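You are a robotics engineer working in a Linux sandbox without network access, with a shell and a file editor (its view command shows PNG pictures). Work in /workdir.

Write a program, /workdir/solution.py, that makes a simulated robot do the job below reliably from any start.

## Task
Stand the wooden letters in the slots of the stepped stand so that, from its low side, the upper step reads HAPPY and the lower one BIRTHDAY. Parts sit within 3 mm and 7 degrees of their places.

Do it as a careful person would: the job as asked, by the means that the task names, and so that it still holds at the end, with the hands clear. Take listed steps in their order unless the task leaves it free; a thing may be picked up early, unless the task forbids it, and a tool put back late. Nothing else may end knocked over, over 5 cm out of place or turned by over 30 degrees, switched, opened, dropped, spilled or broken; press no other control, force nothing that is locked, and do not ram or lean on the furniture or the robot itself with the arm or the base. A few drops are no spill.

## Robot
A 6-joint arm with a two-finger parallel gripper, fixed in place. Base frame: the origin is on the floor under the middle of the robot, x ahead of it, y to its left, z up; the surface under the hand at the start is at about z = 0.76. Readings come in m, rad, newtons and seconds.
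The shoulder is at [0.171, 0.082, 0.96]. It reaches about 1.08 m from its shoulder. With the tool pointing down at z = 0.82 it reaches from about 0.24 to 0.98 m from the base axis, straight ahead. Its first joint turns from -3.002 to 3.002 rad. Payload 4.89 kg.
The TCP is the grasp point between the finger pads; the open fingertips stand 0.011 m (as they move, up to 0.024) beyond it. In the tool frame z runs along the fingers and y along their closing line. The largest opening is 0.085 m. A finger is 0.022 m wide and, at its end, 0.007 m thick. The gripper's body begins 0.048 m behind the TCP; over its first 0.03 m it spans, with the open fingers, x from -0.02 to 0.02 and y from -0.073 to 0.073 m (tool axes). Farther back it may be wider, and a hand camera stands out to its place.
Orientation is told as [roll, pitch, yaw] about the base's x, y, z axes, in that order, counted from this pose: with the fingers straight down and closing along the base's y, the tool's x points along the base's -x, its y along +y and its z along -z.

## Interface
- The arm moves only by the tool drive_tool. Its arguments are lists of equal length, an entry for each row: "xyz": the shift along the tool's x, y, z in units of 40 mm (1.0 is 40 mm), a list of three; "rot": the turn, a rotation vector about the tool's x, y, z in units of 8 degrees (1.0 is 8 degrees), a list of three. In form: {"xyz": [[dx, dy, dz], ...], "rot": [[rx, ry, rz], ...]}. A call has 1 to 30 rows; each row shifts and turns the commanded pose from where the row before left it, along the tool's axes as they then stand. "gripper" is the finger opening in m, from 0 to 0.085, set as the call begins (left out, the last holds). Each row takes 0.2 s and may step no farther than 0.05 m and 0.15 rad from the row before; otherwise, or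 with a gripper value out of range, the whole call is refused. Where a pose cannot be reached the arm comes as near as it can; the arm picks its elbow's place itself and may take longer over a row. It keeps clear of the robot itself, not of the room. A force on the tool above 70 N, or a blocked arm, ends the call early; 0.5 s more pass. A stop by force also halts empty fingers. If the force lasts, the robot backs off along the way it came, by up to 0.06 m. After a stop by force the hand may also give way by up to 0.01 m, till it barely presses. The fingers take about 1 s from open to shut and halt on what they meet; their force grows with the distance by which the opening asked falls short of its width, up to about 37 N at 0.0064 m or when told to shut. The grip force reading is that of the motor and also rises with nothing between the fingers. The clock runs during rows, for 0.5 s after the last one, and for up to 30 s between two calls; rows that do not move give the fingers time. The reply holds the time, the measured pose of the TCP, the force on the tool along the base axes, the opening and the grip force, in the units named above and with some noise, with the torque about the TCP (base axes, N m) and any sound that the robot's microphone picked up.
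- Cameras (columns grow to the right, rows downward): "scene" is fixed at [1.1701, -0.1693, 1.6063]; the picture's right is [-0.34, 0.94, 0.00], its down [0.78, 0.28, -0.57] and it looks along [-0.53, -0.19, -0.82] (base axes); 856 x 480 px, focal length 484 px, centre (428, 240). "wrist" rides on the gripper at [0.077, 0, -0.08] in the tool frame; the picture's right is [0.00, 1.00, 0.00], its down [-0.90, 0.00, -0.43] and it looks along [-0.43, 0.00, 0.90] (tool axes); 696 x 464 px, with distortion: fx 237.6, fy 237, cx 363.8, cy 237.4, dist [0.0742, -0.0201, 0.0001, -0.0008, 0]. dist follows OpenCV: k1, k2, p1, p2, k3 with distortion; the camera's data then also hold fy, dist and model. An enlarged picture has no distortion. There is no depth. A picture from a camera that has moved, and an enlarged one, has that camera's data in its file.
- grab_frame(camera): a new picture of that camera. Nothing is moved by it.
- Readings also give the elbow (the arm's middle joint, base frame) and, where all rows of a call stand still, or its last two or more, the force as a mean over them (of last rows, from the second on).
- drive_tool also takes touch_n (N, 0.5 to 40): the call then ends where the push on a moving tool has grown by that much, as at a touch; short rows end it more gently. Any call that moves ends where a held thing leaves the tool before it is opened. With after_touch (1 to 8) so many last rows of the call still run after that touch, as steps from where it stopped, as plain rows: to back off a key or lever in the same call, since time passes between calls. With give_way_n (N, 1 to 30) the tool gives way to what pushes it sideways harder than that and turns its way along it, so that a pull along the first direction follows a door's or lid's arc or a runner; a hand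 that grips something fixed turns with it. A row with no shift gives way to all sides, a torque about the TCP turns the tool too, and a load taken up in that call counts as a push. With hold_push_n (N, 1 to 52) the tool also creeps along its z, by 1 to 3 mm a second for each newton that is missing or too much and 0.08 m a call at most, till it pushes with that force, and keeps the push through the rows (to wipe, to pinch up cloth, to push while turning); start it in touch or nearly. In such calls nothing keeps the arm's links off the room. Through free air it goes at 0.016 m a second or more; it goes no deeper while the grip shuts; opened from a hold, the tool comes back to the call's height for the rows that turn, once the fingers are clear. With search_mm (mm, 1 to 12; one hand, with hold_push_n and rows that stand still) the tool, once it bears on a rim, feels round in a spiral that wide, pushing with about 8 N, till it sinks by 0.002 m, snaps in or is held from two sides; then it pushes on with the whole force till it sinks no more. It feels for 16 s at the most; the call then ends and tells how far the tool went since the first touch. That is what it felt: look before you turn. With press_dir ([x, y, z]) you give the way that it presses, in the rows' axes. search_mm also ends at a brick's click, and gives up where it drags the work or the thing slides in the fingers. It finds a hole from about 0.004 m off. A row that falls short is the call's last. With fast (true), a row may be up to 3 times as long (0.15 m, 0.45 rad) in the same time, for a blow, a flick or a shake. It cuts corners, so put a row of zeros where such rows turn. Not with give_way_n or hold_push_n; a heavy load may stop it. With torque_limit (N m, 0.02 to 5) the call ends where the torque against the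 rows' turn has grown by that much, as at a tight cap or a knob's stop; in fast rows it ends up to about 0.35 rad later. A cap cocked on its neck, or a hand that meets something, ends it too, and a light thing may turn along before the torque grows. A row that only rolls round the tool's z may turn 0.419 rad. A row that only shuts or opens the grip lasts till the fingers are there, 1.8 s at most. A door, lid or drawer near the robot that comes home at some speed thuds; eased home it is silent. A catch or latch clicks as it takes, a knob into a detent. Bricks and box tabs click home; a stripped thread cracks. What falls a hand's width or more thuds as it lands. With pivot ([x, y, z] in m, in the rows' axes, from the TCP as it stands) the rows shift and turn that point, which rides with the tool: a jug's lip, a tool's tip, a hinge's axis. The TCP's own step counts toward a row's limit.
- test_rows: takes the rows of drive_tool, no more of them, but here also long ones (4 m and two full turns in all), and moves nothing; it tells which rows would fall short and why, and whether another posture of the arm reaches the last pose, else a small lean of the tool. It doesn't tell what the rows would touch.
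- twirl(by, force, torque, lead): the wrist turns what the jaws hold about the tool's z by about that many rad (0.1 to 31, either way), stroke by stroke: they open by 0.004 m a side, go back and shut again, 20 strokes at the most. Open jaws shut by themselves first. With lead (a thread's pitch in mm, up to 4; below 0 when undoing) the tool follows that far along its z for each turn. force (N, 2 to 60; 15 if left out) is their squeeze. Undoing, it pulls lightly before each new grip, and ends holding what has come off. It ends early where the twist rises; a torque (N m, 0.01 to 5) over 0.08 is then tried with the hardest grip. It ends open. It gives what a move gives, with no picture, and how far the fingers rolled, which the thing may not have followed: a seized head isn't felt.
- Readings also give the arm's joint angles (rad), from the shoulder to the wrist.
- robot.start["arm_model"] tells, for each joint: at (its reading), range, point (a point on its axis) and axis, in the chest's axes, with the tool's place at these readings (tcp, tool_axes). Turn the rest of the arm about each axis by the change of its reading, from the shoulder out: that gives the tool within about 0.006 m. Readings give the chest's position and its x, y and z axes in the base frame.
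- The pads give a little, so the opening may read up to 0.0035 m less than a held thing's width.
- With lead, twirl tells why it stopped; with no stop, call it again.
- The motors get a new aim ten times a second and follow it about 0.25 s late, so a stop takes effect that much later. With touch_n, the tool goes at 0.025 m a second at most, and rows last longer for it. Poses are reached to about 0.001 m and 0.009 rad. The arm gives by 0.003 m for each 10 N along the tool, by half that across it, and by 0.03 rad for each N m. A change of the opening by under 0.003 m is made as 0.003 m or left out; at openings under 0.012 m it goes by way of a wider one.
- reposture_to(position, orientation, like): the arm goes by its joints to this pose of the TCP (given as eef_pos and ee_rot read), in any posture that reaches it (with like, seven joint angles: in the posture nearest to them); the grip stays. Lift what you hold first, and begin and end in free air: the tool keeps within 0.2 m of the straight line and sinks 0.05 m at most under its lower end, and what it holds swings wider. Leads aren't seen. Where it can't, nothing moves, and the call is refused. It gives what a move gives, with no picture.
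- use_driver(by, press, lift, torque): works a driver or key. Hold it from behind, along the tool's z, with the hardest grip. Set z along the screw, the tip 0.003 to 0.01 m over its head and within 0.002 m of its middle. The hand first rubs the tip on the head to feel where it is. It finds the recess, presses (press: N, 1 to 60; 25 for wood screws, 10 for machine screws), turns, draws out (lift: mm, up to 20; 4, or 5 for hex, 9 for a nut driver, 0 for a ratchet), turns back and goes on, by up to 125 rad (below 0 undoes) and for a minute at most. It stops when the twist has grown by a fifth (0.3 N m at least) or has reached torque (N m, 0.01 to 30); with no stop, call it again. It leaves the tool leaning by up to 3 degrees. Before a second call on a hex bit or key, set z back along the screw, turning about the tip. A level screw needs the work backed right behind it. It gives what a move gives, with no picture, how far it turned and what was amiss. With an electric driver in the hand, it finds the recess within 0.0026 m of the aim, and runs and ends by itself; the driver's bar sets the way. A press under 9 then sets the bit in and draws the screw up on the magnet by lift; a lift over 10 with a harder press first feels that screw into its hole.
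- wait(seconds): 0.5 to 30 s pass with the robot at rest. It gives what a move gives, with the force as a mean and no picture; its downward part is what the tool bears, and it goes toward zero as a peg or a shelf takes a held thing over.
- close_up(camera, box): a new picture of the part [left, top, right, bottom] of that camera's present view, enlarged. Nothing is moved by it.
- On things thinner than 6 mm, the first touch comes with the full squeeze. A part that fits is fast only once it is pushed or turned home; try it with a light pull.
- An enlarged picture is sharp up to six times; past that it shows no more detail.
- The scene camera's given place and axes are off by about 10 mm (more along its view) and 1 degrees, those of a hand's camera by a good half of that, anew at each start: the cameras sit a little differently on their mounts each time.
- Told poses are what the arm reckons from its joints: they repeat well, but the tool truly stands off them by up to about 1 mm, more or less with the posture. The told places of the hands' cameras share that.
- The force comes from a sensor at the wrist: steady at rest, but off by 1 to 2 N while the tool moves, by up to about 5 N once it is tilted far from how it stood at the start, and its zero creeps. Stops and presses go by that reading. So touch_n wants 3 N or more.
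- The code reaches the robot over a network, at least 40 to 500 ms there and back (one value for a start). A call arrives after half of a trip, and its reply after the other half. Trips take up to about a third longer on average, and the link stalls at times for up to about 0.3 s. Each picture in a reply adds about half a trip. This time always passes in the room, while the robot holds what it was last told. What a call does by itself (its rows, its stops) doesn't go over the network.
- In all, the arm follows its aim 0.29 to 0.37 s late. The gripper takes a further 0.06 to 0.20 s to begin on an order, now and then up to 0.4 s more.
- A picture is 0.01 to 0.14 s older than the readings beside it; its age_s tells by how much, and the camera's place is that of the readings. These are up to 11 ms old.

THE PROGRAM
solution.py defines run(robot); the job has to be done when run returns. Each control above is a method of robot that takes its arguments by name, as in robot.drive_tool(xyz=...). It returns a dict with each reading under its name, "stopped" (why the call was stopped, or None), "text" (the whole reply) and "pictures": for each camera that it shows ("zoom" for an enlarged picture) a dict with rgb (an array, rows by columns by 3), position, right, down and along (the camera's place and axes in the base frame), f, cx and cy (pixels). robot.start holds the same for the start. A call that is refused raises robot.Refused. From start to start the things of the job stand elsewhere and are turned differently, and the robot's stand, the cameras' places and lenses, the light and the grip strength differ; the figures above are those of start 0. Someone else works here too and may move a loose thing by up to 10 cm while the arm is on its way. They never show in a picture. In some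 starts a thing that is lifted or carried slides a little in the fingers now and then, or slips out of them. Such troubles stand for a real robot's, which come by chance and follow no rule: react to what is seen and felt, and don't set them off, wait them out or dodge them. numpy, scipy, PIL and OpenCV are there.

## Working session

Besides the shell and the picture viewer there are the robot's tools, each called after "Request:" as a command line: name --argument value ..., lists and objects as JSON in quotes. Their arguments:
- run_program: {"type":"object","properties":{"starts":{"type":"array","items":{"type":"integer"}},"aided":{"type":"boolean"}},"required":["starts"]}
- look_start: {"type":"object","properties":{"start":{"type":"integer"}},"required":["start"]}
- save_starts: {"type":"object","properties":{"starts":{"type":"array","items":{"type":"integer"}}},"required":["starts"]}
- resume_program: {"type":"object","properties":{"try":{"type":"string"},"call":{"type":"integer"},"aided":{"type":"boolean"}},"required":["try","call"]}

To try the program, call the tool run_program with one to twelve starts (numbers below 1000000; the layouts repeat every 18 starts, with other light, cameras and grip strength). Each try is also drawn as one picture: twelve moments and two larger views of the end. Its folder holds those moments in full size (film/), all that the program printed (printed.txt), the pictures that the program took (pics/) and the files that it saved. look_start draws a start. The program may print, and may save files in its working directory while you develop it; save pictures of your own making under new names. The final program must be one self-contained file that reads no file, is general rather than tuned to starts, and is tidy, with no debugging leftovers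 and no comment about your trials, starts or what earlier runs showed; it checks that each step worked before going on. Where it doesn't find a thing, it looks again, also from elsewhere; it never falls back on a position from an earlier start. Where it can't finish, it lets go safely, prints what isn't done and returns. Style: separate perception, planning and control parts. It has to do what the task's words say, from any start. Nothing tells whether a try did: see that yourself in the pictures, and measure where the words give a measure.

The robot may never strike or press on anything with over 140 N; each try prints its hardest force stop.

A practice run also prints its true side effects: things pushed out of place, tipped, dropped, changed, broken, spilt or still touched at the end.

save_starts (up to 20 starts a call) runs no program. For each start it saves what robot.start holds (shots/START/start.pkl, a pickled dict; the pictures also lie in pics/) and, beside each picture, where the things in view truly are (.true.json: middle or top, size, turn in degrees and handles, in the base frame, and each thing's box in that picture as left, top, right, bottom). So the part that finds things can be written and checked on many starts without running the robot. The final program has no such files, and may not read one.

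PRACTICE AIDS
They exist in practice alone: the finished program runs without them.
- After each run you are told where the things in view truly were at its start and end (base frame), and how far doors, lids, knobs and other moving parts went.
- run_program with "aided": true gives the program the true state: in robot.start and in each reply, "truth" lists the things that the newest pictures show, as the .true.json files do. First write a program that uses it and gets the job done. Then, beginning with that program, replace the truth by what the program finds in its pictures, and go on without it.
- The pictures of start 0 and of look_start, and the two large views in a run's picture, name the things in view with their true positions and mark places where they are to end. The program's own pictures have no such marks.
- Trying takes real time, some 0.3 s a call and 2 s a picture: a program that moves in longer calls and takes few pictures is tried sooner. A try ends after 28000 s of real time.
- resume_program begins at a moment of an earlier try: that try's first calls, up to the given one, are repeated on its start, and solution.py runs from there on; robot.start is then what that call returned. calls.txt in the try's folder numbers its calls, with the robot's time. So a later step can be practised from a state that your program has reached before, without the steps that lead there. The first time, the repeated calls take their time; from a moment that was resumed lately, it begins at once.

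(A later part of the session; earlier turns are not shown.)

```bash
cd /workdir && cat src/35_letters.py src/40_clutter.py
```

```text
def paint_fit(shape, pose, shifts, views, others=()):
    """How much of the letter's painted surface has its colour in the pictures under each shift."""
    total, count = np.zeros(len(shifts)), 0
    for view in views:
        points = apply(pose, shape.paint[shape.sees(shape.paint, apply(inverse(pose), view.eye))])
        points = points[view.shows(points, others)]
        total += view.chance_of(shape.glyph, shifted_pixels(view, points, shifts)).sum(1)
        count += len(points)
    return total / max(count, 30)


def likeness(shape, pose, views, others=()):
    """How well the pictures bear out a letter at this pose by edges and colour, from 0 to 1."""
    paint = paint_fit(shape, pose, np.zeros((1, 3)), views, others)[0]
    return edge_support(shape, pose, views, others) * min(1.0, paint / 0.45) ** 0.5


def best_views(views, point, others=(), count=4):
    """The sharpest views of a point, from directions as different as can be had."""
    around = point + 0.02 * np.vstack([np.eye(3), -np.eye(3)])
    left, chosen = [view for view in views if view.shows(around, others).mean() > 0.6], []

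    def worth(view):
        apart = [np.linalg.norm(unit(view.eye - point) - unit(other.eye - point)) for other in chosen]
        return min(view.scale_at(point), 2500) * (0.05 + min(apart + [0.5]))

    while left and len(chosen) < count:
        chosen.append(max(left, key=worth))
        left.remove(chosen[-1])
    return chosen


def near(boxes, point, distance=0.2):
    return [box for box in boxes if np.linalg.norm(box.pose[:3, 3] - point) < distance + box.half.max()]


def search_letter(shape, poses, shifts, views, spread, others=(), axes=np.eye(3), keep=4, apart=17 * DEG):
    """Tries each pose under each shift and fits the best of them. Returns the highest likeness and its pose."""
    tries = []
    for pose in poses:
        fit = edge_fit(shape, pose, shifts, views, others) + 0.3 * paint_fit(shape, pose, shifts, views, others)
        tries.append((fit.max(), shifted(pose, shifts[fit.argmax()])))
    seeds = []
    for _, pose in sorted(tries, key=lambda entry: -entry[0]):
        if len(seeds) < keep and all(pose_gap(pose, seed)[1] > apart for seed in seeds):
            seeds.append(pose)
    fitted = [align(shape, seed, views, spread, (2.5, 2, 1.5, 1, 0.7, 0.5), others, axes) for seed in seeds]
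    return max(((likeness(shape, pose, views, others), pose) for pose in fitted), key=lambda entry: entry[0])


def table_area(centre, reach, cell):
    ticks = np.arange(-reach, reach, cell)
    return grid(centre[0] + ticks, centre[1] + ticks, [centre[2]])[:, :, 0]


def colour_contrast(glyph, views, area, heights, boxes):
    """For each height over the area, how much more the letter's colour shows there than round about."""
    points = area.reshape(-1, 3)
    total, weight = np.zeros((2, len(heights), len(points)), np.float32)
    for view in views:
        pixels = shifted_pixels(view, points, np.outer(heights, UP))
        clear = view.clear_at(pixels, boxes) * np.float32(min(view.focal / 500, 1))
        total += clear * view.chance_of(glyph, pixels)
        weight += clear
    votes = (total / (weight + 0.5)).reshape(-1, *area.shape[:2])
    across = np.array([0, 1, 1]) / (area[1, 0, 0] - area[0, 0, 0])
    return ndimage.gaussian_filter(votes, 7 * MM * across) - 1.5 * ndimage.gaussian_filter(votes, 30 * MM * across)


def standing_sightings(glyph, views, area, known, count):
    """Letters of this kind that seem to stand on the table: (likeness, letter)."""
    contrast = colour_contrast(glyph, views, area, (0.022, 0.038, 0.054), known).mean(0)
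    for x, y in peaks(contrast, 9, count):
        others = near(known, area[x, y])
        chosen = best_views(views, area[x, y] + LETTER_MIDDLE, others)
        if chosen and contrast[x, y] > 0.08:
            poses = [flat_pose(*area[x, y], yaw * DEG) for yaw in range(0, 180 if glyph in SYMMETRIC else 360, 10)]
            score, pose = search_letter(SHAPES[glyph], poses, shifts_within(0.018, 2 * MM), chosen, ON_TABLE, others)
            yield score, Letter(glyph, pose)


@lru_cache
def attitudes():
    """Rotations spread over all the ways that a letter can lie, those square to the table among them."""
    rotations = []
    for slant in np.arange(0, 181, 15) * DEG:
        around = max(1, 4 * round(6 * np.sin(slant)))
        rotations += [(yaw, slant, roll) for roll in np.arange(around) * 2 * np.pi / around
                      for yaw in np.arange(0, 360, 15) * DEG]
    return Rotation.from_euler("ZYZ", rotations).as_matrix()


def colour_poses(shape, spot, views, others, count=150):
    """The poses round a spot in which most of the letter's body falls on its colour and the space next to it not."""
    body = shape.paint[::4] - shape.paint.mean(0)
    halo = LETTER_BOX.grown(4 * MM).skin(16 * MM) - shape.paint.mean(0)
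    weights = np.r_[np.full(len(body), 1 / len(body)), np.full(len(halo), -0.5 / len(halo))]
    ticks = np.arange(-30, 31) * 2 * MM
    cube = spot + grid(ticks, ticks, ticks).reshape(-1, 3)
    shown = [(view.shows(cube, others), view.chance_of(shape.glyph, view.project(cube))) for view in views]
    votes = sum(seen * chance for seen, chance in shown) / (sum(seen for seen, _ in shown) + 0.3)
    votes = votes.reshape((len(ticks),) * 3) ** 2
    turned = np.vstack([body, halo]) @ attitudes().transpose(0, 2, 1)
    shifts = shifts_within(8 * MM, 4 * MM, np.array([-8, -4, 0, 4, 8]) * MM)
    fits = []
    for shift in shifts:
        cells = np.int32((turned + shift) / (2 * MM) + 30.5).clip(0, 60)
        fits.append(votes[cells[..., 0], cells[..., 1], cells[..., 2]] @ weights)
    fits = np.array(fits)
    return [make_pose(attitudes()[i], spot + shifts[fits[:, i].argmax()] - attitudes()[i] @ shape.paint.mean(0))
            for i in np.argsort(-fits.max(0))[:count]]


ANY_POSE = np.array([0.01, 0.01, 0.01, 0.2, 0.2, 0.2])


def fallen_sightings(glyph, views, area, known, count):
    """Letters of this kind that seem to lie or lean anywhere over the area: (likeness, letter)."""
    shape, heights = SHAPES[glyph], np.arange(0.002, 0.135, 0.006)
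    contrast = ndimage.gaussian_filter1d(colour_contrast(glyph, views, area, heights, known), 1.0, 0, mode="nearest")
    for level, x, y in peaks(contrast, (11, 11, 11), count):
        spot = area[x, y] + UP * max(heights[level], 8 * MM)
        others = near(known, spot, 0.12)
        chosen = best_views(views, spot, others)
        if len(chosen) > 1 and contrast[level, x, y] > 0.06:
            shifts = shifts_within(4 * MM, 2 * MM, np.arange(-4, 5, 2) * MM)
            score, pose = search_letter(shape, colour_poses(shape, spot, chosen, others), shifts, chosen, ANY_POSE,
                                        others, keep=10)
            yield score, Letter(glyph, pose)


LIKELY = 0.5


def find_missing(world, views, area, sightings_of):
    """Adds the likeliest sightings of missing letters to the world, as far as there is room for them."""
    missing, known = world.missing(), [letter.box for letter in world.letters]
    sightings = [sighting for glyph in set(missing) for sighting in
                 sightings_of(glyph, views, area, world.stand_boxes() + known, 1 + 2 * missing.count(glyph))]
    for score, letter in sorted(sightings, key=lambda sighting: -sighting[0]):
        if score > LIKELY and letter.glyph in world.missing() and all(
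                np.linalg.norm(letter.middle - other.middle) > 13 * MM for other in world.letters):
            world.letters.append(letter)
            world.note_seat(letter)


def refine_letter(letter, views, others, reach=6 * MM, spread=ON_TABLE):
    """The letter's pose close to where it was last seen, with its likeness."""
    poses = [nudged(letter.pose, LETTER_MIDDLE, np.r_[0, 0, 0, UP * angle * DEG]) for angle in range(-12, 13, 4)]
    return search_letter(letter.shape, poses, shifts_within(reach, MM), views, spread, near(others, letter.middle))


def refine_held(letter, tool, view):
    """The pose of a letter that may have slid or turned between the pads, with its likeness."""
    axes = tool[:3, :3]
    poses = [nudged(letter.pose, LETTER_MIDDLE, np.array([0, 0, 0, 0, angle * DEG, 0]), axes)
             for angle in range(-20, 21, 4)]
    slides = grid(np.arange(-5, 5.1), [0], np.arange(-5, 5.1)).reshape(-1, 3) * MM @ axes.T
    sinks = np.outer(np.arange(0, 20, 6) * MM, axes[:, 1] * axes[2, 1] - UP)
    shifts = (slides + sinks[:, None]).reshape(-1, 3)
    return search_letter(letter.shape, poses, shifts, [view], np.array([0.01, 0.001, 0.01, 0.005, 0.2, 0.005]),
                         axes=axes, keep=5, apart=3 * DEG)


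def carve(views, area, heights, known):
    """For each height over the area: in how many views bare table lies behind it, and in how many something else."""
    bare, other = np.zeros((2, len(heights), *area.shape[:2]), np.int16)
    for view in views:
        wood = surface_odds()[SURFACES.index("table")][view.colours] > 128
        label = np.where(ndimage.binary_erosion(wood, np.ones((3, 3))), 1, np.where(wood, 0, 2))
        label[view.cover(view.in_the_way + known)] = 0
        label = np.pad(label[1:-1, 1:-1], 1)
        pixels = shifted_pixels(view, area.reshape(-1, 3), np.outer(heights, UP))
        cells = np.int32(np.clip(pixels + 0.5, 0, view.size - 1))
        seen = label[cells[..., 1], cells[..., 0]].reshape(bare.shape)
        bare += seen == 1
        other += seen == 2
    return bare, other


def glass_rings(views, area):
    """Large circles on the table, as the rims of glass covers make them: centre and radius."""
    cell, points = area[1, 0, 0] - area[0, 0, 0], area.reshape(-1, 3)
    lines, weight = np.zeros((8, len(points)), np.float32), np.zeros(len(points), np.float32)
    for view in views:
        pixels = view.project(points)
        seen = np.flatnonzero(view.clear_at(pixels))
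        dx, dy = (view.project(points[seen] + step) - pixels[seen] for step in np.eye(3)[:2] * MM)
        sharpness = np.minimum(np.linalg.norm(dx, axis=1) * np.linalg.norm(dy, axis=1), 1)
        weight[seen] += sharpness
        for k, angle in enumerate(np.arange(8) * np.pi / 8):
            run = dy * np.cos(angle) - dx * np.sin(angle)
            lines[k, seen] += sharpness * view.edge_scores(pixels[seen], run[:, ::-1] * (-1, 1))
    lines = np.clip(lines / (weight + 0.3), 0, 0.15).reshape(8, *area.shape[:2])
    radii = np.arange(0.07, 0.2, cell / 2)
    votes = np.zeros((len(radii), *area.shape[:2]), np.float32)
    for (i, radius), angle in product(enumerate(radii), np.arange(64) * np.pi / 32):
        offset = np.round(radius / cell * np.array([np.cos(angle), np.sin(angle)])).astype(int)
        votes[i] += np.roll(lines[round(angle * 8 / np.pi) % 8], -offset, (0, 1)) / 64 / 0.15
    return [(area[x, y], radii[i]) for i, x, y in peaks(votes, (99, 41, 41), 8) if votes[i, x, y] > 0.8]


def map_table(views, world):
    """Gives the world the table's outline, and points that fill whatever else stands on the table."""
    area, heights = table_area(world.stand[:3, 3], 0.8, 8 * MM), np.arange(0, 0.26, 0.012)
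    bare, other = carve(views, area, heights, [box.grown(4 * MM) for box in world.boxes()])
    wood = bare[0] > other[0]
    patches, _ = ndimage.label(ndimage.binary_opening(wood & (bare[0] >= 2), np.ones((3, 3))))
    table = patches == np.bincount(patches[patches > 0], minlength=2).argmax()
    hull = cv2.convexHull(np.int32(np.argwhere(table)[:, ::-1]))
    on_table = cv2.fillConvexPoly(np.zeros(table.shape, np.uint8), hull, 1) > 0
    world.outline = np.float32(area[hull[:, 0, 1], hull[:, 0, 0], :2])

    layers = np.cumprod((bare == 0) & (other >= 2), 0).sum(0) * ndimage.binary_erosion(on_table, iterations=2)
    layers = ndimage.grey_opening(ndimage.grey_closing(layers, 2), 4)
    layers = ndimage.grey_dilation(layers, footprint=np.hypot(*np.mgrid[-2:3, -2:3]) < 2.3)
    points = [area[layers > level] + UP * height for level, height in enumerate(heights)]
    for centre, radius in glass_rings(views, table_area(world.stand[:3, 3], 0.66, 3 * MM)):
        distance = np.linalg.norm(area - centre, axis=2)
        if wood[distance < 0.9 * radius].mean() > 0.6 and all(
                np.linalg.norm(box.pose[:2, 3] - centre[:2]) > radius for box in world.boxes()):
            angles = np.arange(0, 2 * np.pi, 6 * MM / radius)
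            rim = centre + radius * np.column_stack([np.cos(angles), np.sin(angles), 0 * angles])
            disc = np.vstack([rim, area[distance < radius]])
            points += [disc + UP * height for height in np.linspace(0, 1.4 * radius, 24)]
    world.clutter = cKDTree(np.vstack(points + [[(0, 0, 0)]]))
```

```bash
cd /workdir && cat src/50_kin.py src/55_plan.py
```

```text
# ======================================================================================
# Planning
# ======================================================================================

class Kinematics:
    """Closed-form joint angles of the arm in its elbow-up posture."""
    MIN_ELBOW, MAX_ROLL, MAX_SWING = 0.22, 2.9, 1.9

    def __init__(self, start):
        model, chest = start["arm_model"], np.array(start["chest position"])
        points, axes = np.array(model["point"]) + chest, np.array(model["axis"])
        self.base = points[0]
        self.upper = np.linalg.norm(np.cross(points[3] - points[1], axes[1]))
        self.fore = np.linalg.norm(np.cross(points[4] - points[3], axes[1]))
        self.side = (points[5] - points[0]) @ axes[1]
        self.wrist = abs((points[6] - points[5]) @ axes[5])
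        self.hand = (model["tcp"] + chest - points[5]) @ axes[6]

    def solve(self, pose):
        """Swing of the first joint, roll of the last, and points along wrist and forearm; None if out of reach."""
        x, z = pose[:3, 0], pose[:3, 2]
        centre = pose[:3, 3] - self.hand * z - self.base
        distance = np.hypot(*centre[:2])
        if distance < 0.3:
            return None
        swing = np.arctan2(centre[1], centre[0]) - np.arcsin(self.side / distance)
        ahead, left = np.array([np.cos(swing), np.sin(swing), 0]), np.array([-np.sin(swing), np.cos(swing), 0])
        link = unit(np.cross(z, left))
        end = centre - self.wrist * link
        out, up = end @ ahead, end[2]
        bend = (out ** 2 + up ** 2 - self.upper ** 2 - self.fore ** 2) / (2 * self.upper * self.fore)
        roll = np.arctan2(-x @ np.cross(z, link), -x @ link)
        if not (-0.85 < bend < np.cos(self.MIN_ELBOW) and abs(roll) < self.MAX_ROLL
                and abs(swing) < self.MAX_SWING and abs(z @ left) < 0.9):
            return None
        lift = np.arctan2(out, up) - np.arctan2(self.fore * np.sqrt(1 - bend ** 2), self.upper + self.fore * bend)
        elbow = self.upper * (np.sin(lift) * ahead + np.cos(lift) * UP)
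        forearm = np.linspace(out * ahead + up * UP, elbow, 5)
        return swing, roll, self.base + np.vstack([centre, end, forearm])

    def reaches(self, *poses):
        return all(self.solve(pose) is not None for pose in poses)

    def line(self, start, goal, stride, twist=0.13):
        """Poses along a straight way. The tool leans over by the shortest arc and rolls within its joint's range."""
        from_z, to_z = start[:3, 2], goal[:3, 2]
        lean = unit(np.cross(from_z, to_z)) * np.arccos(np.clip(from_z @ to_z, -1, 1))
        roll = yaw_of((turn(lean) @ start[:3, :3]).T @ goal[:3, :3])
        a, b = self.solve(start), self.solve(goal)
        if a is not None and b is not None:
            by_joints = (b[1] - a[1]) - (b[0] - a[0])
            roll += 2 * np.pi * round((by_joints - roll) / (2 * np.pi))
        shift = goal[:3, 3] - start[:3, 3]
        count = int(np.ceil(max(1, np.linalg.norm(shift) / stride, np.hypot(roll, np.linalg.norm(lean)) / twist)))
        return [make_pose(turn(lean * share) @ start[:3, :3] @ turn(UP * roll * share), start[:3, 3] + shift * share)
                for share in np.arange(1, count + 1) / count]


@dataclass(eq=False)
class Grasp:
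    """The tool's pose in a letter's frame, and the width between the pads there."""
    tool: np.ndarray
    span: float
    cost: float

    @property
    def by_faces(self):
        return self.span == THICKNESS


# Heights (mm) at which a letter can be taken by its narrow sides, and its width there.
SIDE_HOLDS = {"H": [(48, 35)], "A": [(7, 35)], "P": [(46, 35)], "Y": [(58, 34.6), (7, 35)], "B": [(30, 35), (48.5, 33)],
              "I": [(57, 24.8)], "R": [(46, 35)], "T": [(57, 35)], "D": [(42, 35)]}


@lru_cache
def grasps_of(glyph):
    """All ways to hold a letter: by its faces, ends or sides, leaning about the closing line, either way round."""
    grasps = []

    def add(closing, along, tip, span, cost):
        for y in (closing, -closing):
            axes = np.column_stack([np.cross(y, along), y, along])
            grasps.append(Grasp(make_pose(axes, tip - along * fingertip_reach(span)), span, cost))

    x, y = np.eye(3)[:2]
    for lean in np.array([0, 10, -10, 20, -20, 30, -30, 40, -40, 50, -50, 60, -60]) * DEG:
        along = x * np.sin(lean) - UP * np.cos(lean)
        add(y, along, UP * 46 * MM + along * 14 * MM, THICKNESS, abs(lean))
        add(y, along, UP * 48 * MM + along * 5 * MM, THICKNESS, abs(lean) + 1)
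    for lean in np.array([75, -75, 90, -90, 110, -110, 135, -135, 180]) * DEG:
        along = x * np.sin(lean) - UP * np.cos(lean)
        add(y, along, UP * (12 if abs(lean) > 2 else 36) * MM + along * 7 * MM, THICKNESS, 3)
    for side, lean in product((y, -y), np.array([0, 20, -20]) * DEG):
        along = side * np.cos(lean) + x * np.sin(lean)
        add(UP, along, LETTER_MIDDLE + side * (4.5 * MM - PAD_HALF_WIDTH * abs(np.sin(lean))), HEIGHT, 3)
    for (height, span), lean in product(np.array(SIDE_HOLDS[glyph]) * MM, np.arange(-135, 136, 15) * DEG):
        along = y * np.sin(lean) - UP * np.cos(lean)
        if abs(lean) < 50 * DEG and height > FOOT:
            add(x, along, UP * height + along * 9 * MM, span, 1 + abs(lean))
        if abs(lean) > 20 * DEG or glyph == "A":
            # The leading corner of the pads stays just short of the face that a lying letter rests on.
            corner = y * np.sign(lean) * (THICKNESS / 2 - 2.5 * MM) + UP * height
            across = np.cross(x, along)
            tip = corner - across * np.sign(round(across[1] * lean, 6)) * PAD_HALF_WIDTH
            tip[2] = max(tip[2], 3 * MM + PAD_HALF_WIDTH * abs(np.sin(lean))) if along[2] < 0 else tip[2]
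            add(x, along, tip, span, 1.5 + abs(abs(lean) - 45 * DEG) + (height < FOOT))
    return grasps


def stacked(boxes):
    poses = np.array([box.pose for box in boxes])
    return poses[:, :3, 3], poses[:, :3, :3].transpose(0, 2, 1), np.array([box.half for box in boxes])


def box_gap(first, second):
    """The least gap between two stacks of boxes, by separating axes; below zero where they overlap."""
    (centre_a, axes_a, half_a), (centre_b, axes_b, half_b) = first, second
    reach = np.linalg.norm(half_a, axis=1)[:, None] + np.linalg.norm(half_b, axis=1)
    a, b = np.nonzero(np.linalg.norm(centre_a[:, None] - centre_b, axis=2) < reach + 0.04)
    if not len(a):
        return 0.04
    crossed = np.cross(axes_a[a, :, None], axes_b[b, None]).reshape(-1, 9, 3)
    axes = np.concatenate([axes_a[a], axes_b[b], unit(crossed + 1e-9)], 1)
    gaps = abs(axes @ (centre_b[b] - centre_a[a])[..., None])
    for own_axes, half in ((axes_a[a], half_a[a]), (axes_b[b], half_b[b])):
        gaps -= abs(axes @ own_axes.transpose(0, 2, 1)) @ half[..., None]
    return gaps.max(1).min()


class Solid:
    """Boxes that ride with the tool."""

    def __init__(self, boxes):
        self.centres, self.axes, self.halves = stacked(boxes)
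        self.skin = np.vstack([box.skin(16 * MM) for box in boxes])

    def at(self, pose):
        return apply(pose, self.centres), self.axes @ pose[:3, :3].T, self.halves


@lru_cache
def hand_solid(opening):
    return Solid(finger_boxes(opening) + HAND_BODY + CAMERA_BODY)


@dataclass
class Move:
    """One transfer of a letter: to a slot, or, with no slot, to a free place on the table."""
    letter: Letter
    grasp: Grasp
    opening: float
    target: np.ndarray
    slot: Slot
    cost: float


class Planner:
    """Chooses which letter goes where, how it is held, and the ways there."""
    HOVER = 65 * MM
    RELEASE = 8 * MM
    LINK_RADIUS = 0.065
    LEVELS = TABLE_Z + np.array([0.11, 0.14, 0.17, 0.2, 0.24, 0.29, 0.35])

    def __init__(self, world, kinematics):
        self.world, self.kinematics = world, kinematics

    def gap(self, poses, solid, without=None):
        """The least room that a solid and the arm have at these tool poses; -1 if one is out of reach."""
        postures = [self.kinematics.solve(pose) for pose in poses]
        if any(posture is None for posture in postures):
            return -1.0
        boxes, least = stacked(self.world.boxes(without)), 0.03
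        for pose, (_, _, links) in zip(poses, postures):
            skin = apply(pose, solid.skin)
            least = min(least, box_gap(solid.at(pose), boxes), skin[:, 2].min() - self.world.table_z + 3 * MM,
                        self.world.clutter.query(skin, distance_upper_bound=0.04)[0].min() - 4 * MM,
                        self.world.clutter.query(links, distance_upper_bound=0.1)[0].min() - self.LINK_RADIUS,
                        links[:, 2].min() - self.world.table_z - 0.1 - self.LINK_RADIUS / 2)
            if least < 0:
                break
        return least

    def room_at(self, tool, opening, letter):
        """The room that the hand has as it comes down to a pose."""
        if tool[2, 2] > -np.cos(62 * DEG) or abs(tool[2, 1]) > 0.8:
            return -1.0
        way = [self.above(tool, height) for height in (0, 15 * MM, 40 * MM, self.HOVER + 10 * MM)]
        return self.gap(way, hand_solid(opening), letter)

    @staticmethod
    def above(tool, height):
        """A pose over the tool's, on the steepest line that runs along the pads."""
        return shifted(tool, unit(UP - tool[:3, 1] * tool[2, 1]) * height)

    @staticmethod
    def tightness(room):
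        return np.inf if room < 1.5 * MM else 6 * MM / room

    def picks(self, letter, pose, grasps):
        """The grasps that can take a letter at this pose: cost, grasp and the opening to come down with."""
        found = []
        for grasp in grasps:
            tool = pose @ grasp.tool
            for play, price in ((16 * MM, 0), (9 * MM, 1)):
                cost = self.tightness(self.room_at(tool, grasp.span + play, letter))
                if cost < np.inf:
                    found.append((cost + price + grasp.cost + 2 * (1 + tool[2, 2]), grasp, grasp.span + play))
                if cost < 1:
                    break
        return sorted(found, key=lambda pick: pick[0])

    def best_placing(self, letter, picks, targets):
        """The cheapest move that joins one of the picks to one of the (slot, pose) targets."""
        best = None
        for cost, grasp, opening in picks:
            if best is not None and cost > best.cost:
                break
            for slot, target in targets:
                total = cost + self.tightness(self.room_at(target @ grasp.tool, grasp.span + self.RELEASE, letter))
                if total < np.inf:
                    rolls = [self.kinematics.solve(pose @ grasp.tool) for pose in (letter.pose, target)]
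                    total += 0.1 * abs(rolls[0][1] - rolls[1][1]) if rolls[0] else 0
                if total < (best.cost if best else np.inf):
                    best = Move(letter, grasp, opening, target, slot, total)
        return best

    def into_slot(self, letter, slots):
        others = [other.box for other in self.world.loose() if other is not letter]
        targets = [(slot, seat) for slot, seat in self.world.seats(letter.glyph, slots) if not others or box_gap(
            stacked([LETTER_BOX.placed(raised(seat, h)) for h in (0, HEIGHT)]), stacked(others)) > 3 * MM]
        grasps = [grasp for grasp in grasps_of(letter.glyph) if grasp.by_faces and grasp.cost < 3]
        return self.best_placing(letter, self.picks(letter, letter.pose, grasps), targets)

    def free_places(self, letter):
        """Open spots on the table within easy reach, the best first."""
        ticks = np.arange(-0.9, 0.9, 0.025)
        spots = np.stack(np.meshgrid(ticks, ticks), -1).reshape(-1, 2)
        spots = spots[abs(np.linalg.norm(spots, axis=1) - 0.66) < 0.2] + self.kinematics.base[:2]
        to_edge = np.array([cv2.pointPolygonTest(self.world.outline, tuple(spot), True) for spot in spots])
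        spots, to_edge = spots[to_edge > 0.05], to_edge[to_edge > 0.05]
        low = np.column_stack([spots, np.full(len(spots), self.world.table_z + 0.02)])
        things = cKDTree(np.vstack([box.skin(15 * MM) for box in self.world.boxes(letter)]))
        room = np.minimum(things.query(low)[0], self.world.clutter.query(low)[0] - 0.02)
        way = np.linalg.norm(low - letter.middle, axis=1) + np.linalg.norm(low - self.world.stand[:3, 3], axis=1)
        order = np.argsort(0.1 * way - np.minimum(room, 0.1) - 0.5 * np.minimum(to_edge, 0.1))
        chosen = []
        for spot in spots[order[room[order] > 0.04]]:
            if all(np.linalg.norm(spot - other) > 0.045 for other in chosen):
                chosen.append(spot)
        return chosen[:12]

    def onto_table(self, letter, picks):
        """A move that stands a letter where it can be taken again by its faces, or else lays it in the open."""
        lying_poses = [make_pose(turn(axis * np.pi / 2), np.cross(UP, axis) * HEIGHT / 2 + UP * rest / 2)
                       for axis, rest in zip(np.vstack([np.eye(3)[:2], -np.eye(3)[:2]]), (THICKNESS, WIDTH) * 2)]
        places = self.free_places(letter)
        upright_holds = [grasp for grasp in grasps_of(letter.glyph) if grasp.by_faces and grasp.cost == 0]
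        for spot in places:
            targets = [flat_pose(*spot, self.world.table_z, yaw) for yaw in np.arange(0, 360, 30) * DEG]
            targets = [(None, pose) for pose in targets if self.picks(letter, pose, upright_holds)]
            move = self.best_placing(letter, picks, targets)
            if move:
                return move
        for spot in places if not letter.upright else []:
            targets = [(None, flat_pose(*spot, self.world.table_z, yaw) @ lying) for yaw in np.arange(0, 360, 45) * DEG
                       for lying in lying_poses]
            move = self.best_placing(letter, picks, targets)
            if move:
                return move
        return None

    def next_move(self):
        """Fills the lower step first. A letter that cannot go straight in, or blocks one, is set down elsewhere."""
        loose = sorted(self.world.loose(), key=lambda letter: letter.setbacks)
        for upper in (False, True):
            slots = [slot for slot in self.world.open_slots() if slot.upper == upper]
            wanted = [letter for letter in loose if any(slot.glyph == letter.glyph for slot in slots)]
            moves = [move for letter in wanted if (move := self.into_slot(letter, slots))]
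            if moves:
                return min(moves, key=lambda move: move.cost + 2 * move.letter.setbacks)
            places = [letter.middle for letter in wanted] + [slot.seat(self.world.stand)[:3, 3] for slot in slots]
            blockers = [other for other in loose if wanted and other not in wanted
                        and any(np.linalg.norm(other.middle - place) < 0.12 for place in places)]
            for letter in sorted(wanted + blockers, key=lambda letter: letter.parkings):
                picks = self.picks(letter, letter.pose, grasps_of(letter.glyph))
                move = self.onto_table(letter, picks) if picks and letter.parkings < 3 else None
                if move:
                    return move
        return None

    def way_up(self, pose, level, draw_in):
        """Stations from a pose up to a level. Where the arm is too short, or if asked, they draw in towards it."""
        climb = [raised(pose, h) for h in np.linspace(0, max(0.0, level - pose[2, 3]), 12)]
        reached = [station for station in climb if self.kinematics.reaches(station)] or [pose]
        outward = (pose[:3, 3] - self.kinematics.base) * (1, 1, 0)
        if np.linalg.norm(outward) < 0.75 or (len(reached) == len(climb) and not draw_in):
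            return [climb[-1]]
        return [reached[-1], shifted(climb[-1], unit(outward) * 0.7 - outward)]

    def route(self, start, goal, opening, held=None, grip=None):
        """The lowest clear way between two tool poses: straight up, across, and straight down; None if there is none.
        A held letter comes with its pose in the tool frame."""
        solids = [hand_solid(round(opening, 3))] + ([Solid([LETTER_BOX.placed(grip)])] if held else [])
        best, most = None, 2 * MM
        for draw_in, level in product((False, True), self.LEVELS):
            stations = self.way_up(start, level, draw_in) + self.way_up(goal, level, draw_in)[::-1]
            poses = stations[:1] + [pose for a, b in zip(stations, stations[1:])
                                    for pose in self.kinematics.line(a, b, 0.02)]
            room = min(self.gap(poses, solid, held) for solid in solids)
            if room > most + MM:
                best, most = stations + [goal], room
            if room > 14 * MM:
                break
        return best

    def viewpoints(self, target, camera_in_tool, distance, count):
        """Clear tool poses from which the hand's camera sees a point at a slant, from sides as different as can be."""
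        outward = unit((target - self.kinematics.base) * (1, 1, 0))
        found = []
        for azimuth in np.arange(0, 360, 30) * DEG:
            back = turn(UP * azimuth) @ unit(UP - 0.7 * outward)
            for tilt, roll in product(np.array([0, 20, 40]) * DEG, np.array([0, 45, -45, 90, -90, 135, -135]) * DEG):
                axes = turn(np.cross(outward, UP) * tilt) @ turn(UP * (np.arctan2(*outward[1::-1]) + roll)) @ TOOL_DOWN
                tool = make_pose(axes, target + back * distance - axes @ camera_in_tool[:3, 3])
                x, y, z = apply(inverse(tool @ camera_in_tool), target)
                if (abs(x) < 0.8 * z and -0.55 * z < y < 0 and tool[2, 3] > self.world.table_z + 0.17
                        and self.gap([tool], hand_solid(MAX_OPENING)) > 0.02):
                    found.append(tool)
                    break
        return [found[i] for i in sorted({round(k * len(found) / count) % len(found) for k in range(count) if found})]
```

```bash
cd /workdir && cat src/70_arm.py src/80_job.py; cat dev/hook.py; cat dev/mk.sh dev/build.sh
```

```text
# ======================================================================================
# Control
# ======================================================================================

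class Setback(Exception):
    """A step did not go as planned."""


class Arm:
    """Moves the tool and works the fingers, and checks where they got to."""
    ROW_SHIFT, ROW_TURN, MAX_ROWS = 0.04, 8 * DEG, 30

    def __init__(self, robot):
        self.robot, self.reading = robot, robot.start
        self.kinematics = Kinematics(robot.start)

    @property
    def pose(self):
        rotation = Rotation.from_euler("xyz", self.reading["ee_rot"]).as_matrix()
        return make_pose(rotation @ TOOL_DOWN, self.reading["eef_pos"])

    @property
    def opening(self):
        return float(np.clip(self.reading["grip_width"], 0, MAX_OPENING))

    def drive(self, poses, **options):
        """Runs through the poses from where the tool stands. Returns why it stopped early, or None."""
        steps = [inverse(a) @ b for a, b in zip([self.pose] + poses, poses)]
        for first in range(0, len(steps), self.MAX_ROWS):
            rows = steps[first:first + self.MAX_ROWS]
            self.reading = self.robot.drive_tool(
                xyz=[(row[:3, 3] / self.ROW_SHIFT).tolist() for row in rows],
                rot=[(turn_vector(row[:3, :3]) / self.ROW_TURN).tolist() for row in rows], **options)
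            if self.reading["stopped"]:
                return self.reading["stopped"]
        return None

    def move(self, *stations, stride=0.04, within=8 * MM):
        """Goes in straight lines through the stations and ends at the last one."""
        goal = stations[-1]
        for _ in range(4):
            poses = [self.pose]
            for station in stations:
                poses += self.kinematics.line(poses[-1], station, stride) + [station] * 2
            stop = self.drive(poses[1:])
            if stop:
                raise Setback(f"the arm was stopped: {stop}")
            distance, angle = pose_gap(self.pose, goal)
            if distance < within and angle < 0.006 + 3 * within:
                return
            stations = [goal]
        if distance > within + 2 * MM or angle > 0.04:
            raise Setback("the arm did not get to where it was sent")

    def feel_towards(self, goal, force):
        """Creeps to the goal and stops at a touch. Returns why it stopped early, or None."""
        return self.drive(self.kinematics.line(self.pose, goal, 2 * MM), touch_n=force)

    def grip(self, opening):
        self.drive([self.pose] * 3, gripper=float(opening))

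    def feel_for_hole(self):
        """Presses down lightly and feels round until what is held sinks in."""
        self.drive([self.pose] * 3, hold_push_n=8, search_mm=4, press_dir=(-UP @ self.pose[:3, :3]).tolist())


class HandCamera:
    """Takes views with the camera on the wrist."""

    def __init__(self, arm):
        self.arm, self.mount = arm, Mount()
        self.lens = arm.robot.start["pictures"]["wrist"]
        self.size = np.array(np.shape(self.lens["rgb"])[1::-1])
        self.in_tool = inverse(arm.pose) @ told_camera(self.lens)

    def crop(self, centre, zoom):
        half = self.size / 2 / zoom
        centre = np.clip(centre, half, self.size - half)
        box = [int(round(edge)) for edge in (*(centre - half), *(centre + half))]
        picture = self.arm.robot.close_up(camera="wrist", box=box)["pictures"]["zoom"]
        hand = finger_boxes(self.arm.opening + 7 * MM) + HAND_BODY[:1]
        return View(picture, self.mount, [box.grown(3 * MM).placed(self.arm.pose) for box in hand])

    def wide(self):
        return self.crop(self.size / 2, 1)

    def panorama(self):
        """The whole view, and enlarged halves of its part above the fingers."""
        return [self.wide()] + [self.crop(self.size * (side, 0.3), 2) for side in (0.27, 0.75)]

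    def close_on(self, point, span):
        """A view of a point that takes in about this span from top to bottom."""
        local = apply(inverse(self.arm.pose @ self.in_tool @ self.mount.offset), point)
        ray = local[:2] / max(local[2], 0.01)
        k1, k2 = self.lens.get("dist", (0, 0))[:2]
        bulge = 1 + k1 * min(ray @ ray, 2) + k2 * min(ray @ ray, 2) ** 2
        zoom = self.size[1] / (self.lens["f"] * span / max(local[2], 0.01))
        return self.crop(ray * bulge * self.lens["f"] + (self.lens["cx"], self.lens["cy"]), np.clip(zoom, 1, 6))


# ======================================================================================
# The job
# ======================================================================================

class Scout:
    """Moves the hand's camera about to build the world and keep it true."""
    HEIGHT = TABLE_Z + 0.35
    # Bearing from the stand's (degrees), distance from the base and outward lean (degrees) of the overview poses.
    TOUR = [(48, 0.52, 0), (16, 0.52, 0), (-16, 0.52, 0), (-48, 0.52, 0),
            (-38, 0.72, 10), (-13, 0.72, 10), (13, 0.72, 10), (38, 0.72, 10)]

    def __init__(self, arm, camera):
        self.arm, self.camera = arm, camera
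        self.world = self.planner = None

    def bearing_of(self, point):
        return np.arctan2(*(point - self.arm.kinematics.base)[1::-1])

    def fly_to(self, bearing, distance, lean=0.0, roll=0.0):
        """Goes to a pose high over the table. Returns False if it is out of reach."""
        outward = np.array([np.cos(bearing), np.sin(bearing), 0])
        axes = turn(np.cross(outward, UP) * lean) @ turn(UP * (bearing + roll)) @ TOOL_DOWN
        goal = make_pose(axes, self.arm.kinematics.base * (1, 1, 0) + outward * distance + UP * self.HEIGHT)
        if not self.arm.kinematics.reaches(goal):
            return False
        if self.planner:
            self.travel(goal)
        else:
            self.arm.move(raised(self.arm.pose, max(0, self.HEIGHT - 0.03 - self.arm.pose[2, 3])), goal)
        return True

    def travel(self, goal, within=8 * MM):
        stations = self.planner.route(self.arm.pose, goal, self.arm.opening)
        if stations is None:
            raise Setback("there is no clear way for the hand")
        self.arm.move(*stations, within=within)

    def tour(self, bearing):
        return [view for offset, distance, lean in self.TOUR
                if self.fly_to(bearing + offset * DEG, distance, lean * DEG) for view in self.camera.panorama()]

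    @staticmethod
    def stand_in(views):
        for view in views:
            pose, support = find_stand(view)
            if support > 0.65:
                return flat_pose(*pose[:2, 3], TABLE_Z, yaw_of(pose))
        return None

    def survey(self):
        """Finds the stand, calibrates the hand's camera on it, and finds the letters and all that is in the way."""
        rough = self.stand_in([View(self.arm.robot.start["pictures"]["scene"], Mount())])
        ahead = self.bearing_of((self.arm.pose if rough is None else rough)[:3, 3])
        for bearing in ahead + np.array([0, 0, 50, -50]) * DEG:
            views = self.tour(bearing)
            guess = self.stand_in(views[::3][1:] + views[:1])
            if guess is None:
                continue
            distance = min(np.linalg.norm((guess[:3, 3] - self.arm.kinematics.base)[:2]), 0.8)
            for roll, lean in ((90, 0), (155, 20), (-90, 20), (-150, 0)):
                if self.fly_to(self.bearing_of(guess[:3, 3]), distance - 0.003 * lean, lean * DEG, roll * DEG):
                    views.append(self.camera.close_on(guess[:3, 3], 0.4))
            telling = [view for view in views if view.shows(apply(guess, STAND.points)).mean() > 0.4]
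            stand = calibrate(telling, guess)
            if np.mean([edge_support(STAND, stand, [view]) > 0.55 for view in telling]) > 0.85:
                break
        else:
            raise Setback("the stand was not found")
        self.camera.mount.table_rgb = table_colour(telling, stand)
        self.world = World(stand)
        find_missing(self.world, views, table_area(stand[:3, 3], 0.7, 5 * MM), standing_sightings)
        map_table(views, self.world)
        self.planner = Planner(self.world, self.arm.kinematics)

    def track_stand(self, views, others=()):
        """Follows small shifts of the stand. Returns False if it is in view but not where it was."""
        world = self.world
        others = [letter.box for letter in world.letters] + list(others)
        if sum(len(view.edges_of(STAND, world.stand, others)[0]) for view in views) < 60:
            return True
        pose, support = search_stand(views, world.stand, 6 * MM, [0], ON_TABLE * (0.2, 0.2, 1, 0.5, 0.5, 0.03), others)
        if support > 0.45:
            world.move_stand(flat_pose(*pose[:2, 3], world.table_z, yaw_of(pose)))
        return support > 0.45

    def check_surroundings(self, target):
        """Makes sure that the things round a letter are still where they were."""
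        view, world = self.camera.wide(), self.world
        seen = view.shows(apply(world.stand, STAND.points), [letter.box for letter in world.letters])
        if seen.mean() > 0.4 and search_stand([view], world.stand, 6 * MM, [0], others=world.boxes()[2:])[1] < 0.4:
            raise Setback("the stand is not where it was")
        for letter in world.loose():
            others = world.boxes(letter)
            if (letter is not target and np.linalg.norm(letter.middle - target.middle) < 0.2
                    and view.shows(apply(letter.pose, letter.shape.paint), others).mean() > 0.8
                    and refine_letter(letter, [view], others, 4 * MM)[0] < 0.3):
                raise Setback(f"the {letter.glyph} is not where it was")

    def views_round(self, point, span, distance=0.32, count=4):
        views = []
        for pose in self.planner.viewpoints(point, self.camera.in_tool, distance, count):
            self.travel(pose)
            views += [self.camera.wide(), self.camera.close_on(point, span)]
        return views

    def update(self, views):
        """Brings the world in line with fresh views: what has moved is looked for anew."""
        world = self.world
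        clearest = sorted(views, key=lambda view: -view.shows(apply(world.stand, STAND.points)).mean())[:4]
        if not self.track_stand(clearest):
            guess = self.stand_in(clearest)
            if guess is not None:
                world.move_stand(flat_pose(*guess[:2, 3], world.table_z, yaw_of(guess)))
                self.track_stand(clearest)
        for letter in list(world.letters):
            others = near(world.boxes(letter), letter.middle)
            chosen = [view for view in best_views(views, letter.middle, others) if view.scale_at(letter.middle) > 600]
            if len(chosen) > 1:
                spread = ON_TABLE if letter.upright and letter.slot is None else ANY_POSE * 0.3
                ways = [letter.pose] + [letter.pose @ HALF_TURN] * (letter.glyph not in SYMMETRIC)
                score, letter.pose = max((refine_letter(Letter(letter.glyph, pose), chosen, others, 3 * MM, spread)
                                          for pose in ways), key=lambda entry: entry[0])
                world.note_seat(letter)
                if score < 0.45:
                    world.letters.remove(letter)

    def look_for_missing(self, views, centre, reach):
        for sightings_of in (standing_sightings, fallen_sightings):
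            if self.world.missing():
                find_missing(self.world, views, table_area(centre, reach, 5 * MM), sightings_of)

    def look_round(self, point):
        """Looks closely at the table round a point."""
        centre = np.r_[point[:2], self.world.table_z]
        views = self.views_round(centre + UP * 0.03, 0.3)
        self.update(views)
        self.look_for_missing(views, centre, 0.3)

    def look_everywhere(self, turn_aside):
        views = self.tour(self.bearing_of(self.world.stand[:3, 3]) + turn_aside)
        self.update(views)
        self.look_for_missing(views, self.world.stand[:3, 3], 0.7)


class Job:
    """Moves the letters one by one, checks each step, and starts afresh from what it sees when one goes wrong."""
    MAX_STEPS, MAX_SEARCHES, TOUCH_N = 45, 4, 5

    def __init__(self, robot):
        self.arm = Arm(robot)
        self.camera = HandCamera(self.arm)
        self.scout = Scout(self.arm, self.camera)
        self.held = self.grip = self.span = None

    @property
    def world(self):
        return self.scout.world

    @property
    def planner(self):
        return self.scout.planner

    def pick(self, move):
        letter = move.letter
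        self.arm.grip(move.opening)
        self.scout.travel(self.planner.above(letter.pose @ move.grasp.tool, Planner.HOVER))
        self.scout.check_surroundings(letter)
        score, pose = refine_letter(letter, [self.camera.close_on(letter.middle, 0.1)], self.world.boxes(letter))
        if score < 0.35:
            raise Setback(f"the {letter.glyph} is not where it was")
        letter.pose, tool = pose, pose @ move.grasp.tool
        if self.planner.room_at(tool, move.opening, letter) < 0:
            raise Setback(f"there is no room to take the {letter.glyph}")
        self.arm.move(self.planner.above(tool, Planner.HOVER - 15 * MM), within=MM)
        if self.arm.feel_towards(tool, self.TOUCH_N):
            raise Setback(f"the fingers met something on the way to the {letter.glyph}")
        self.arm.grip(0)
        self.held, self.span = letter, move.grasp.span
        self.grip = inverse(self.arm.pose) @ letter.pose
        self.grip[1, 3] = inverse(move.grasp.tool)[1, 3]
        self.look_at_held()

    def holding(self):
        return self.held is not None and abs(self.arm.opening - self.span) < 4 * MM

    def look_at_held(self):
        """Makes sure that the letter is still between the pads, and finds how it sits there."""
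        letter = self.held
        letter.pose = self.arm.pose @ self.grip
        if not self.holding():
            raise Setback(f"the {letter.glyph} is not between the fingers")
        score, pose = refine_held(letter, self.arm.pose, self.camera.close_on(letter.middle, 0.085))
        if score > 0.3:
            letter.pose, self.grip = pose, inverse(self.arm.pose) @ pose

    def carry(self, target):
        """Lifts the held letter and brings it over its target."""
        goal = raised(target @ inverse(self.grip), Planner.HOVER)
        stations = self.planner.route(self.arm.pose, goal, self.span, self.held, self.grip)
        if stations is None:
            raise Setback(f"there is no clear way for the {self.held.glyph}")
        self.arm.move(*stations[:-1], stride=0.03)
        self.look_at_held()

    def lower(self, target, height):
        """Brings the held letter straight over its target and feels its way down to a height above it."""
        goal = raised(target @ inverse(self.grip), height)
        if self.planner.gap([target @ inverse(self.grip)], hand_solid(round(self.span, 3)), self.held) < 0:
            raise Setback(f"the {self.held.glyph} sits too badly in the fingers")
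        self.arm.move(raised(goal, max(0, self.arm.pose[2, 3] - goal[2, 3])), within=0.4 * MM)
        self.arm.feel_towards(goal, self.TOUCH_N)
        if not self.holding():
            raise Setback(f"the {self.held.glyph} slipped out of the fingers")
        return (self.arm.pose @ self.grip)[2, 3] - target[2, 3]

    def release(self):
        self.arm.grip(self.span + Planner.RELEASE)
        self.held.pose, self.held = self.arm.pose @ self.grip, None
        self.arm.move(raised(self.arm.pose, Planner.HOVER), stride=0.015)

    def insert(self, slot, target):
        letter, in_stand = self.held, inverse(self.world.stand) @ target

        def sighted_seat(span):
            view = self.camera.close_on((self.world.stand @ in_stand)[:3, 3] + UP * SLOT_DEPTH, span)
            if not self.scout.track_stand([view]):
                raise Setback("the stand is not where it was")
            return self.world.stand @ in_stand

        self.carry(target)
        self.lower(sighted_seat(0.22), SLOT_DEPTH + 8 * MM)
        for _ in range(3):
            self.look_at_held()
            seat = sighted_seat(0.15)
            if self.lower(seat, -2 * MM) > 3 * MM:
                self.look_at_held()
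                if 3 * MM < letter.pose[2, 3] - seat[2, 3] < SLOT_DEPTH + 3 * MM:
                    self.arm.feel_for_hole()
            if self.holding() and (self.arm.pose @ self.grip)[2, 3] - seat[2, 3] < 3 * MM:
                break
            self.arm.move(raised(self.arm.pose, SLOT_DEPTH + 4 * MM), stride=0.01)
        else:
            raise Setback(f"the {letter.glyph} does not go into its slot")
        self.release()
        view = self.camera.close_on(letter.middle, 0.13)
        self.scout.track_stand([view])
        score, letter.pose = refine_letter(letter, [view], self.world.boxes(letter), 2 * MM, ANY_POSE * 0.1)
        self.world.note_seat(letter)
        if score < 0.3 or letter.slot is not slot:
            raise Setback(f"the {letter.glyph} does not seem to sit in its slot")

    def set_down(self, target):
        letter = self.held
        letter.parkings += 1
        self.carry(target)
        self.lower(target, 15 * MM)
        self.look_at_held()
        if self.lower(target, -3 * MM) > 6 * MM:
            raise Setback(f"the {letter.glyph} met something above the table")
        self.release()
        letter.pose = target
        score, letter.pose = refine_letter(letter, [self.camera.close_on(letter.middle, 0.1)], self.world.boxes(letter))
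        if score < 0.35:
            raise Setback(f"the {letter.glyph} did not stay as it was set down")

    def free_hand(self):
        """Sets down whatever is still held, and lifts the hand clear."""
        if self.holding():
            self.held.pose = self.arm.pose @ self.grip
            grasp = Grasp(inverse(self.grip), self.span, 0)
            move = self.planner.onto_table(self.held, [(0, grasp, self.span)])
            try:
                if move:
                    self.set_down(move.target)
            except Setback as setback:
                print(f"Setback: {setback}.")
        if self.holding():
            self.arm.feel_towards(raised(self.arm.pose, self.world.table_z + 0.03 - self.arm.pose[2, 3]), self.TOUCH_N)
        if self.held is not None:
            self.arm.grip(max(self.span, self.arm.opening) + Planner.RELEASE)
            self.held = None
        self.arm.move(*self.planner.way_up(self.arm.pose, self.world.table_z + 0.2, False), stride=0.02)

    def step(self, move):
        try:
            self.pick(move)
            if move.slot:
                self.insert(move.slot, move.target)
            else:
                self.set_down(move.target)
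        except Setback as setback:
            print(f"Setback: {setback}.")
            move.letter.setbacks += 1
            place = self.arm.pose[:3, 3]
            if self.held is not None and not self.holding():
                self.world.letters.remove(self.held)
            self.free_hand()
            self.scout.look_round(place)

    def work(self):
        self.scout.survey()
        searches, inspected = 0, True
        for _ in range(self.MAX_STEPS):
            if self.world.missing() and searches < self.MAX_SEARCHES:
                self.scout.look_everywhere((8, -8, 25, -25)[searches] * DEG)
                searches += 1
                continue
            move = self.planner.next_move()
            upper_begun = any(letter.slot and letter.slot.upper for letter in self.world.letters)
            if not inspected and (move is None or (move.slot and move.slot.upper and not upper_begun)):
                self.scout.look_round(self.world.stand[:3, 3])
                inspected = True
            elif move is None:
                return
            else:
                self.step(move)
                inspected = False


def run(robot):
    job = Job(robot)
    try:
        job.work()
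    except (Setback, robot.Refused) as reason:
        print(f"Stopped: {reason}.")
    undone = SLOTS if job.world is None else job.world.open_slots()
    if undone:
        print("Not done: " + ", ".join(f"{slot.glyph} on the {'upper' if slot.upper else 'lower'} step" for slot in undone))
    else:
        print("The stand reads HAPPY BIRTHDAY.")


# ---- development hook: logs the steps and compares with the truth where it is given
import pickle, time
LOG=open('log.txt','w'); TRUTH={}; JOB=[]
NAME=dict(red='H',yellow='A',blue='P',green='Y',orange='B',teal='I',pink='R',purple='T',white='D')
def say(*a): print(round(JOB[0].arm.reading['clock']),*a,file=LOG,flush=True)
_print=print
def print(*a,**k):
    _print(*a,**k)
    if 'file' not in k: say('>>',*a)
def wrap(owner,name,after):
    f=owner[name] if isinstance(owner,dict) else getattr(owner,name)
    def g(*a,**k):
        t=time.time(); r=f(*a,**k); after(r,*a,**k); return r
    if isinstance(owner,dict): owner[name]=g
    else: setattr(owner,name,g)
G=globals()
def delta(a,b):
    d=inverse(a)@b; m=apply(d,LETTER_MIDDLE)-LETTER_MIDDLE; return ' '.join(f'{v:.1f}' for v in m*1000)+' | '+' '.join(f'{v:.1f}' for v in turn_vector(d[:3,:3])/DEG)
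wrap(G,'refine_held',lambda r,l,tool,view: say('  held',l.glyph,round(r[0],2),delta(l.pose,r[1])))
wrap(G,'refine_letter',lambda r,l,views,*a: say('  refine',l.glyph,len(views),round(views[0].scale_at(l.middle)),round(r[0],2),delta(l.pose,r[1])))
wrap(G,'search_stand',lambda r,views,guess,reach,*a,**k: reach<0.01 and say('  stand',round(r[1],2),delta(guess,r[0])))
wrap(G,'calibrate',lambda r,views,guess: say('calibrated',len(views),np.round(r[:3,3],4),round(yaw_of(r)/DEG,2),np.round(np.percentile([edge_support(STAND,r,[v]) for v in views],[0,15,50]),2)))
wrap(G,'find_missing',lambda r,w,views,area,f: say('find',f.__name__,'missing',w.missing(),[(l.glyph,np.round(l.middle,3).tolist(),round(np.arccos(min(1,l.pose[2,2]))/DEG)) for l in w.loose() if not l.upright]))
wrap(Planner,'next_move',lambda m,p: m and say('MOVE',m.letter.glyph,'slot' if m.slot else 'park',round(m.grasp.span*1000),'tilt',round(np.arccos(min(1,-(m.letter.pose@m.grasp.tool)[2,2]))/DEG),'cost',round(m.cost,1),np.round(m.letter.middle,3)))
wrap(Job,'lower',lambda r,j,target,h: say('  lower',round(h*1000),'->',round(r*1000,1),delta(target,j.arm.pose@j.grip)))
def _hole(self,f=Arm.feel_for_hole):
    a=self.pose; f(self); say('  SEARCH',np.round(apply(inverse(a@JOB[0].grip),self.pose[:3,3])*1000-apply(inverse(a@JOB[0].grip),a[:3,3])*1000,1),(self.reading['stopped'] or '')[17:60])
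Arm.feel_for_hole=_hole
wrap(Job,'__init__',lambda r,j,robot: JOB.append(j))
#!/bin/bash
cd /workdir; dev/build.sh; cat dev/lib.py "$@" > solution.py; python3 -c "import runpy; runpy.run_path('/workdir/solution.py')"; rm -f log.txt
#!/bin/bash
cd /workdir; cat src/[0-9]*.py > dev/lib.py
```

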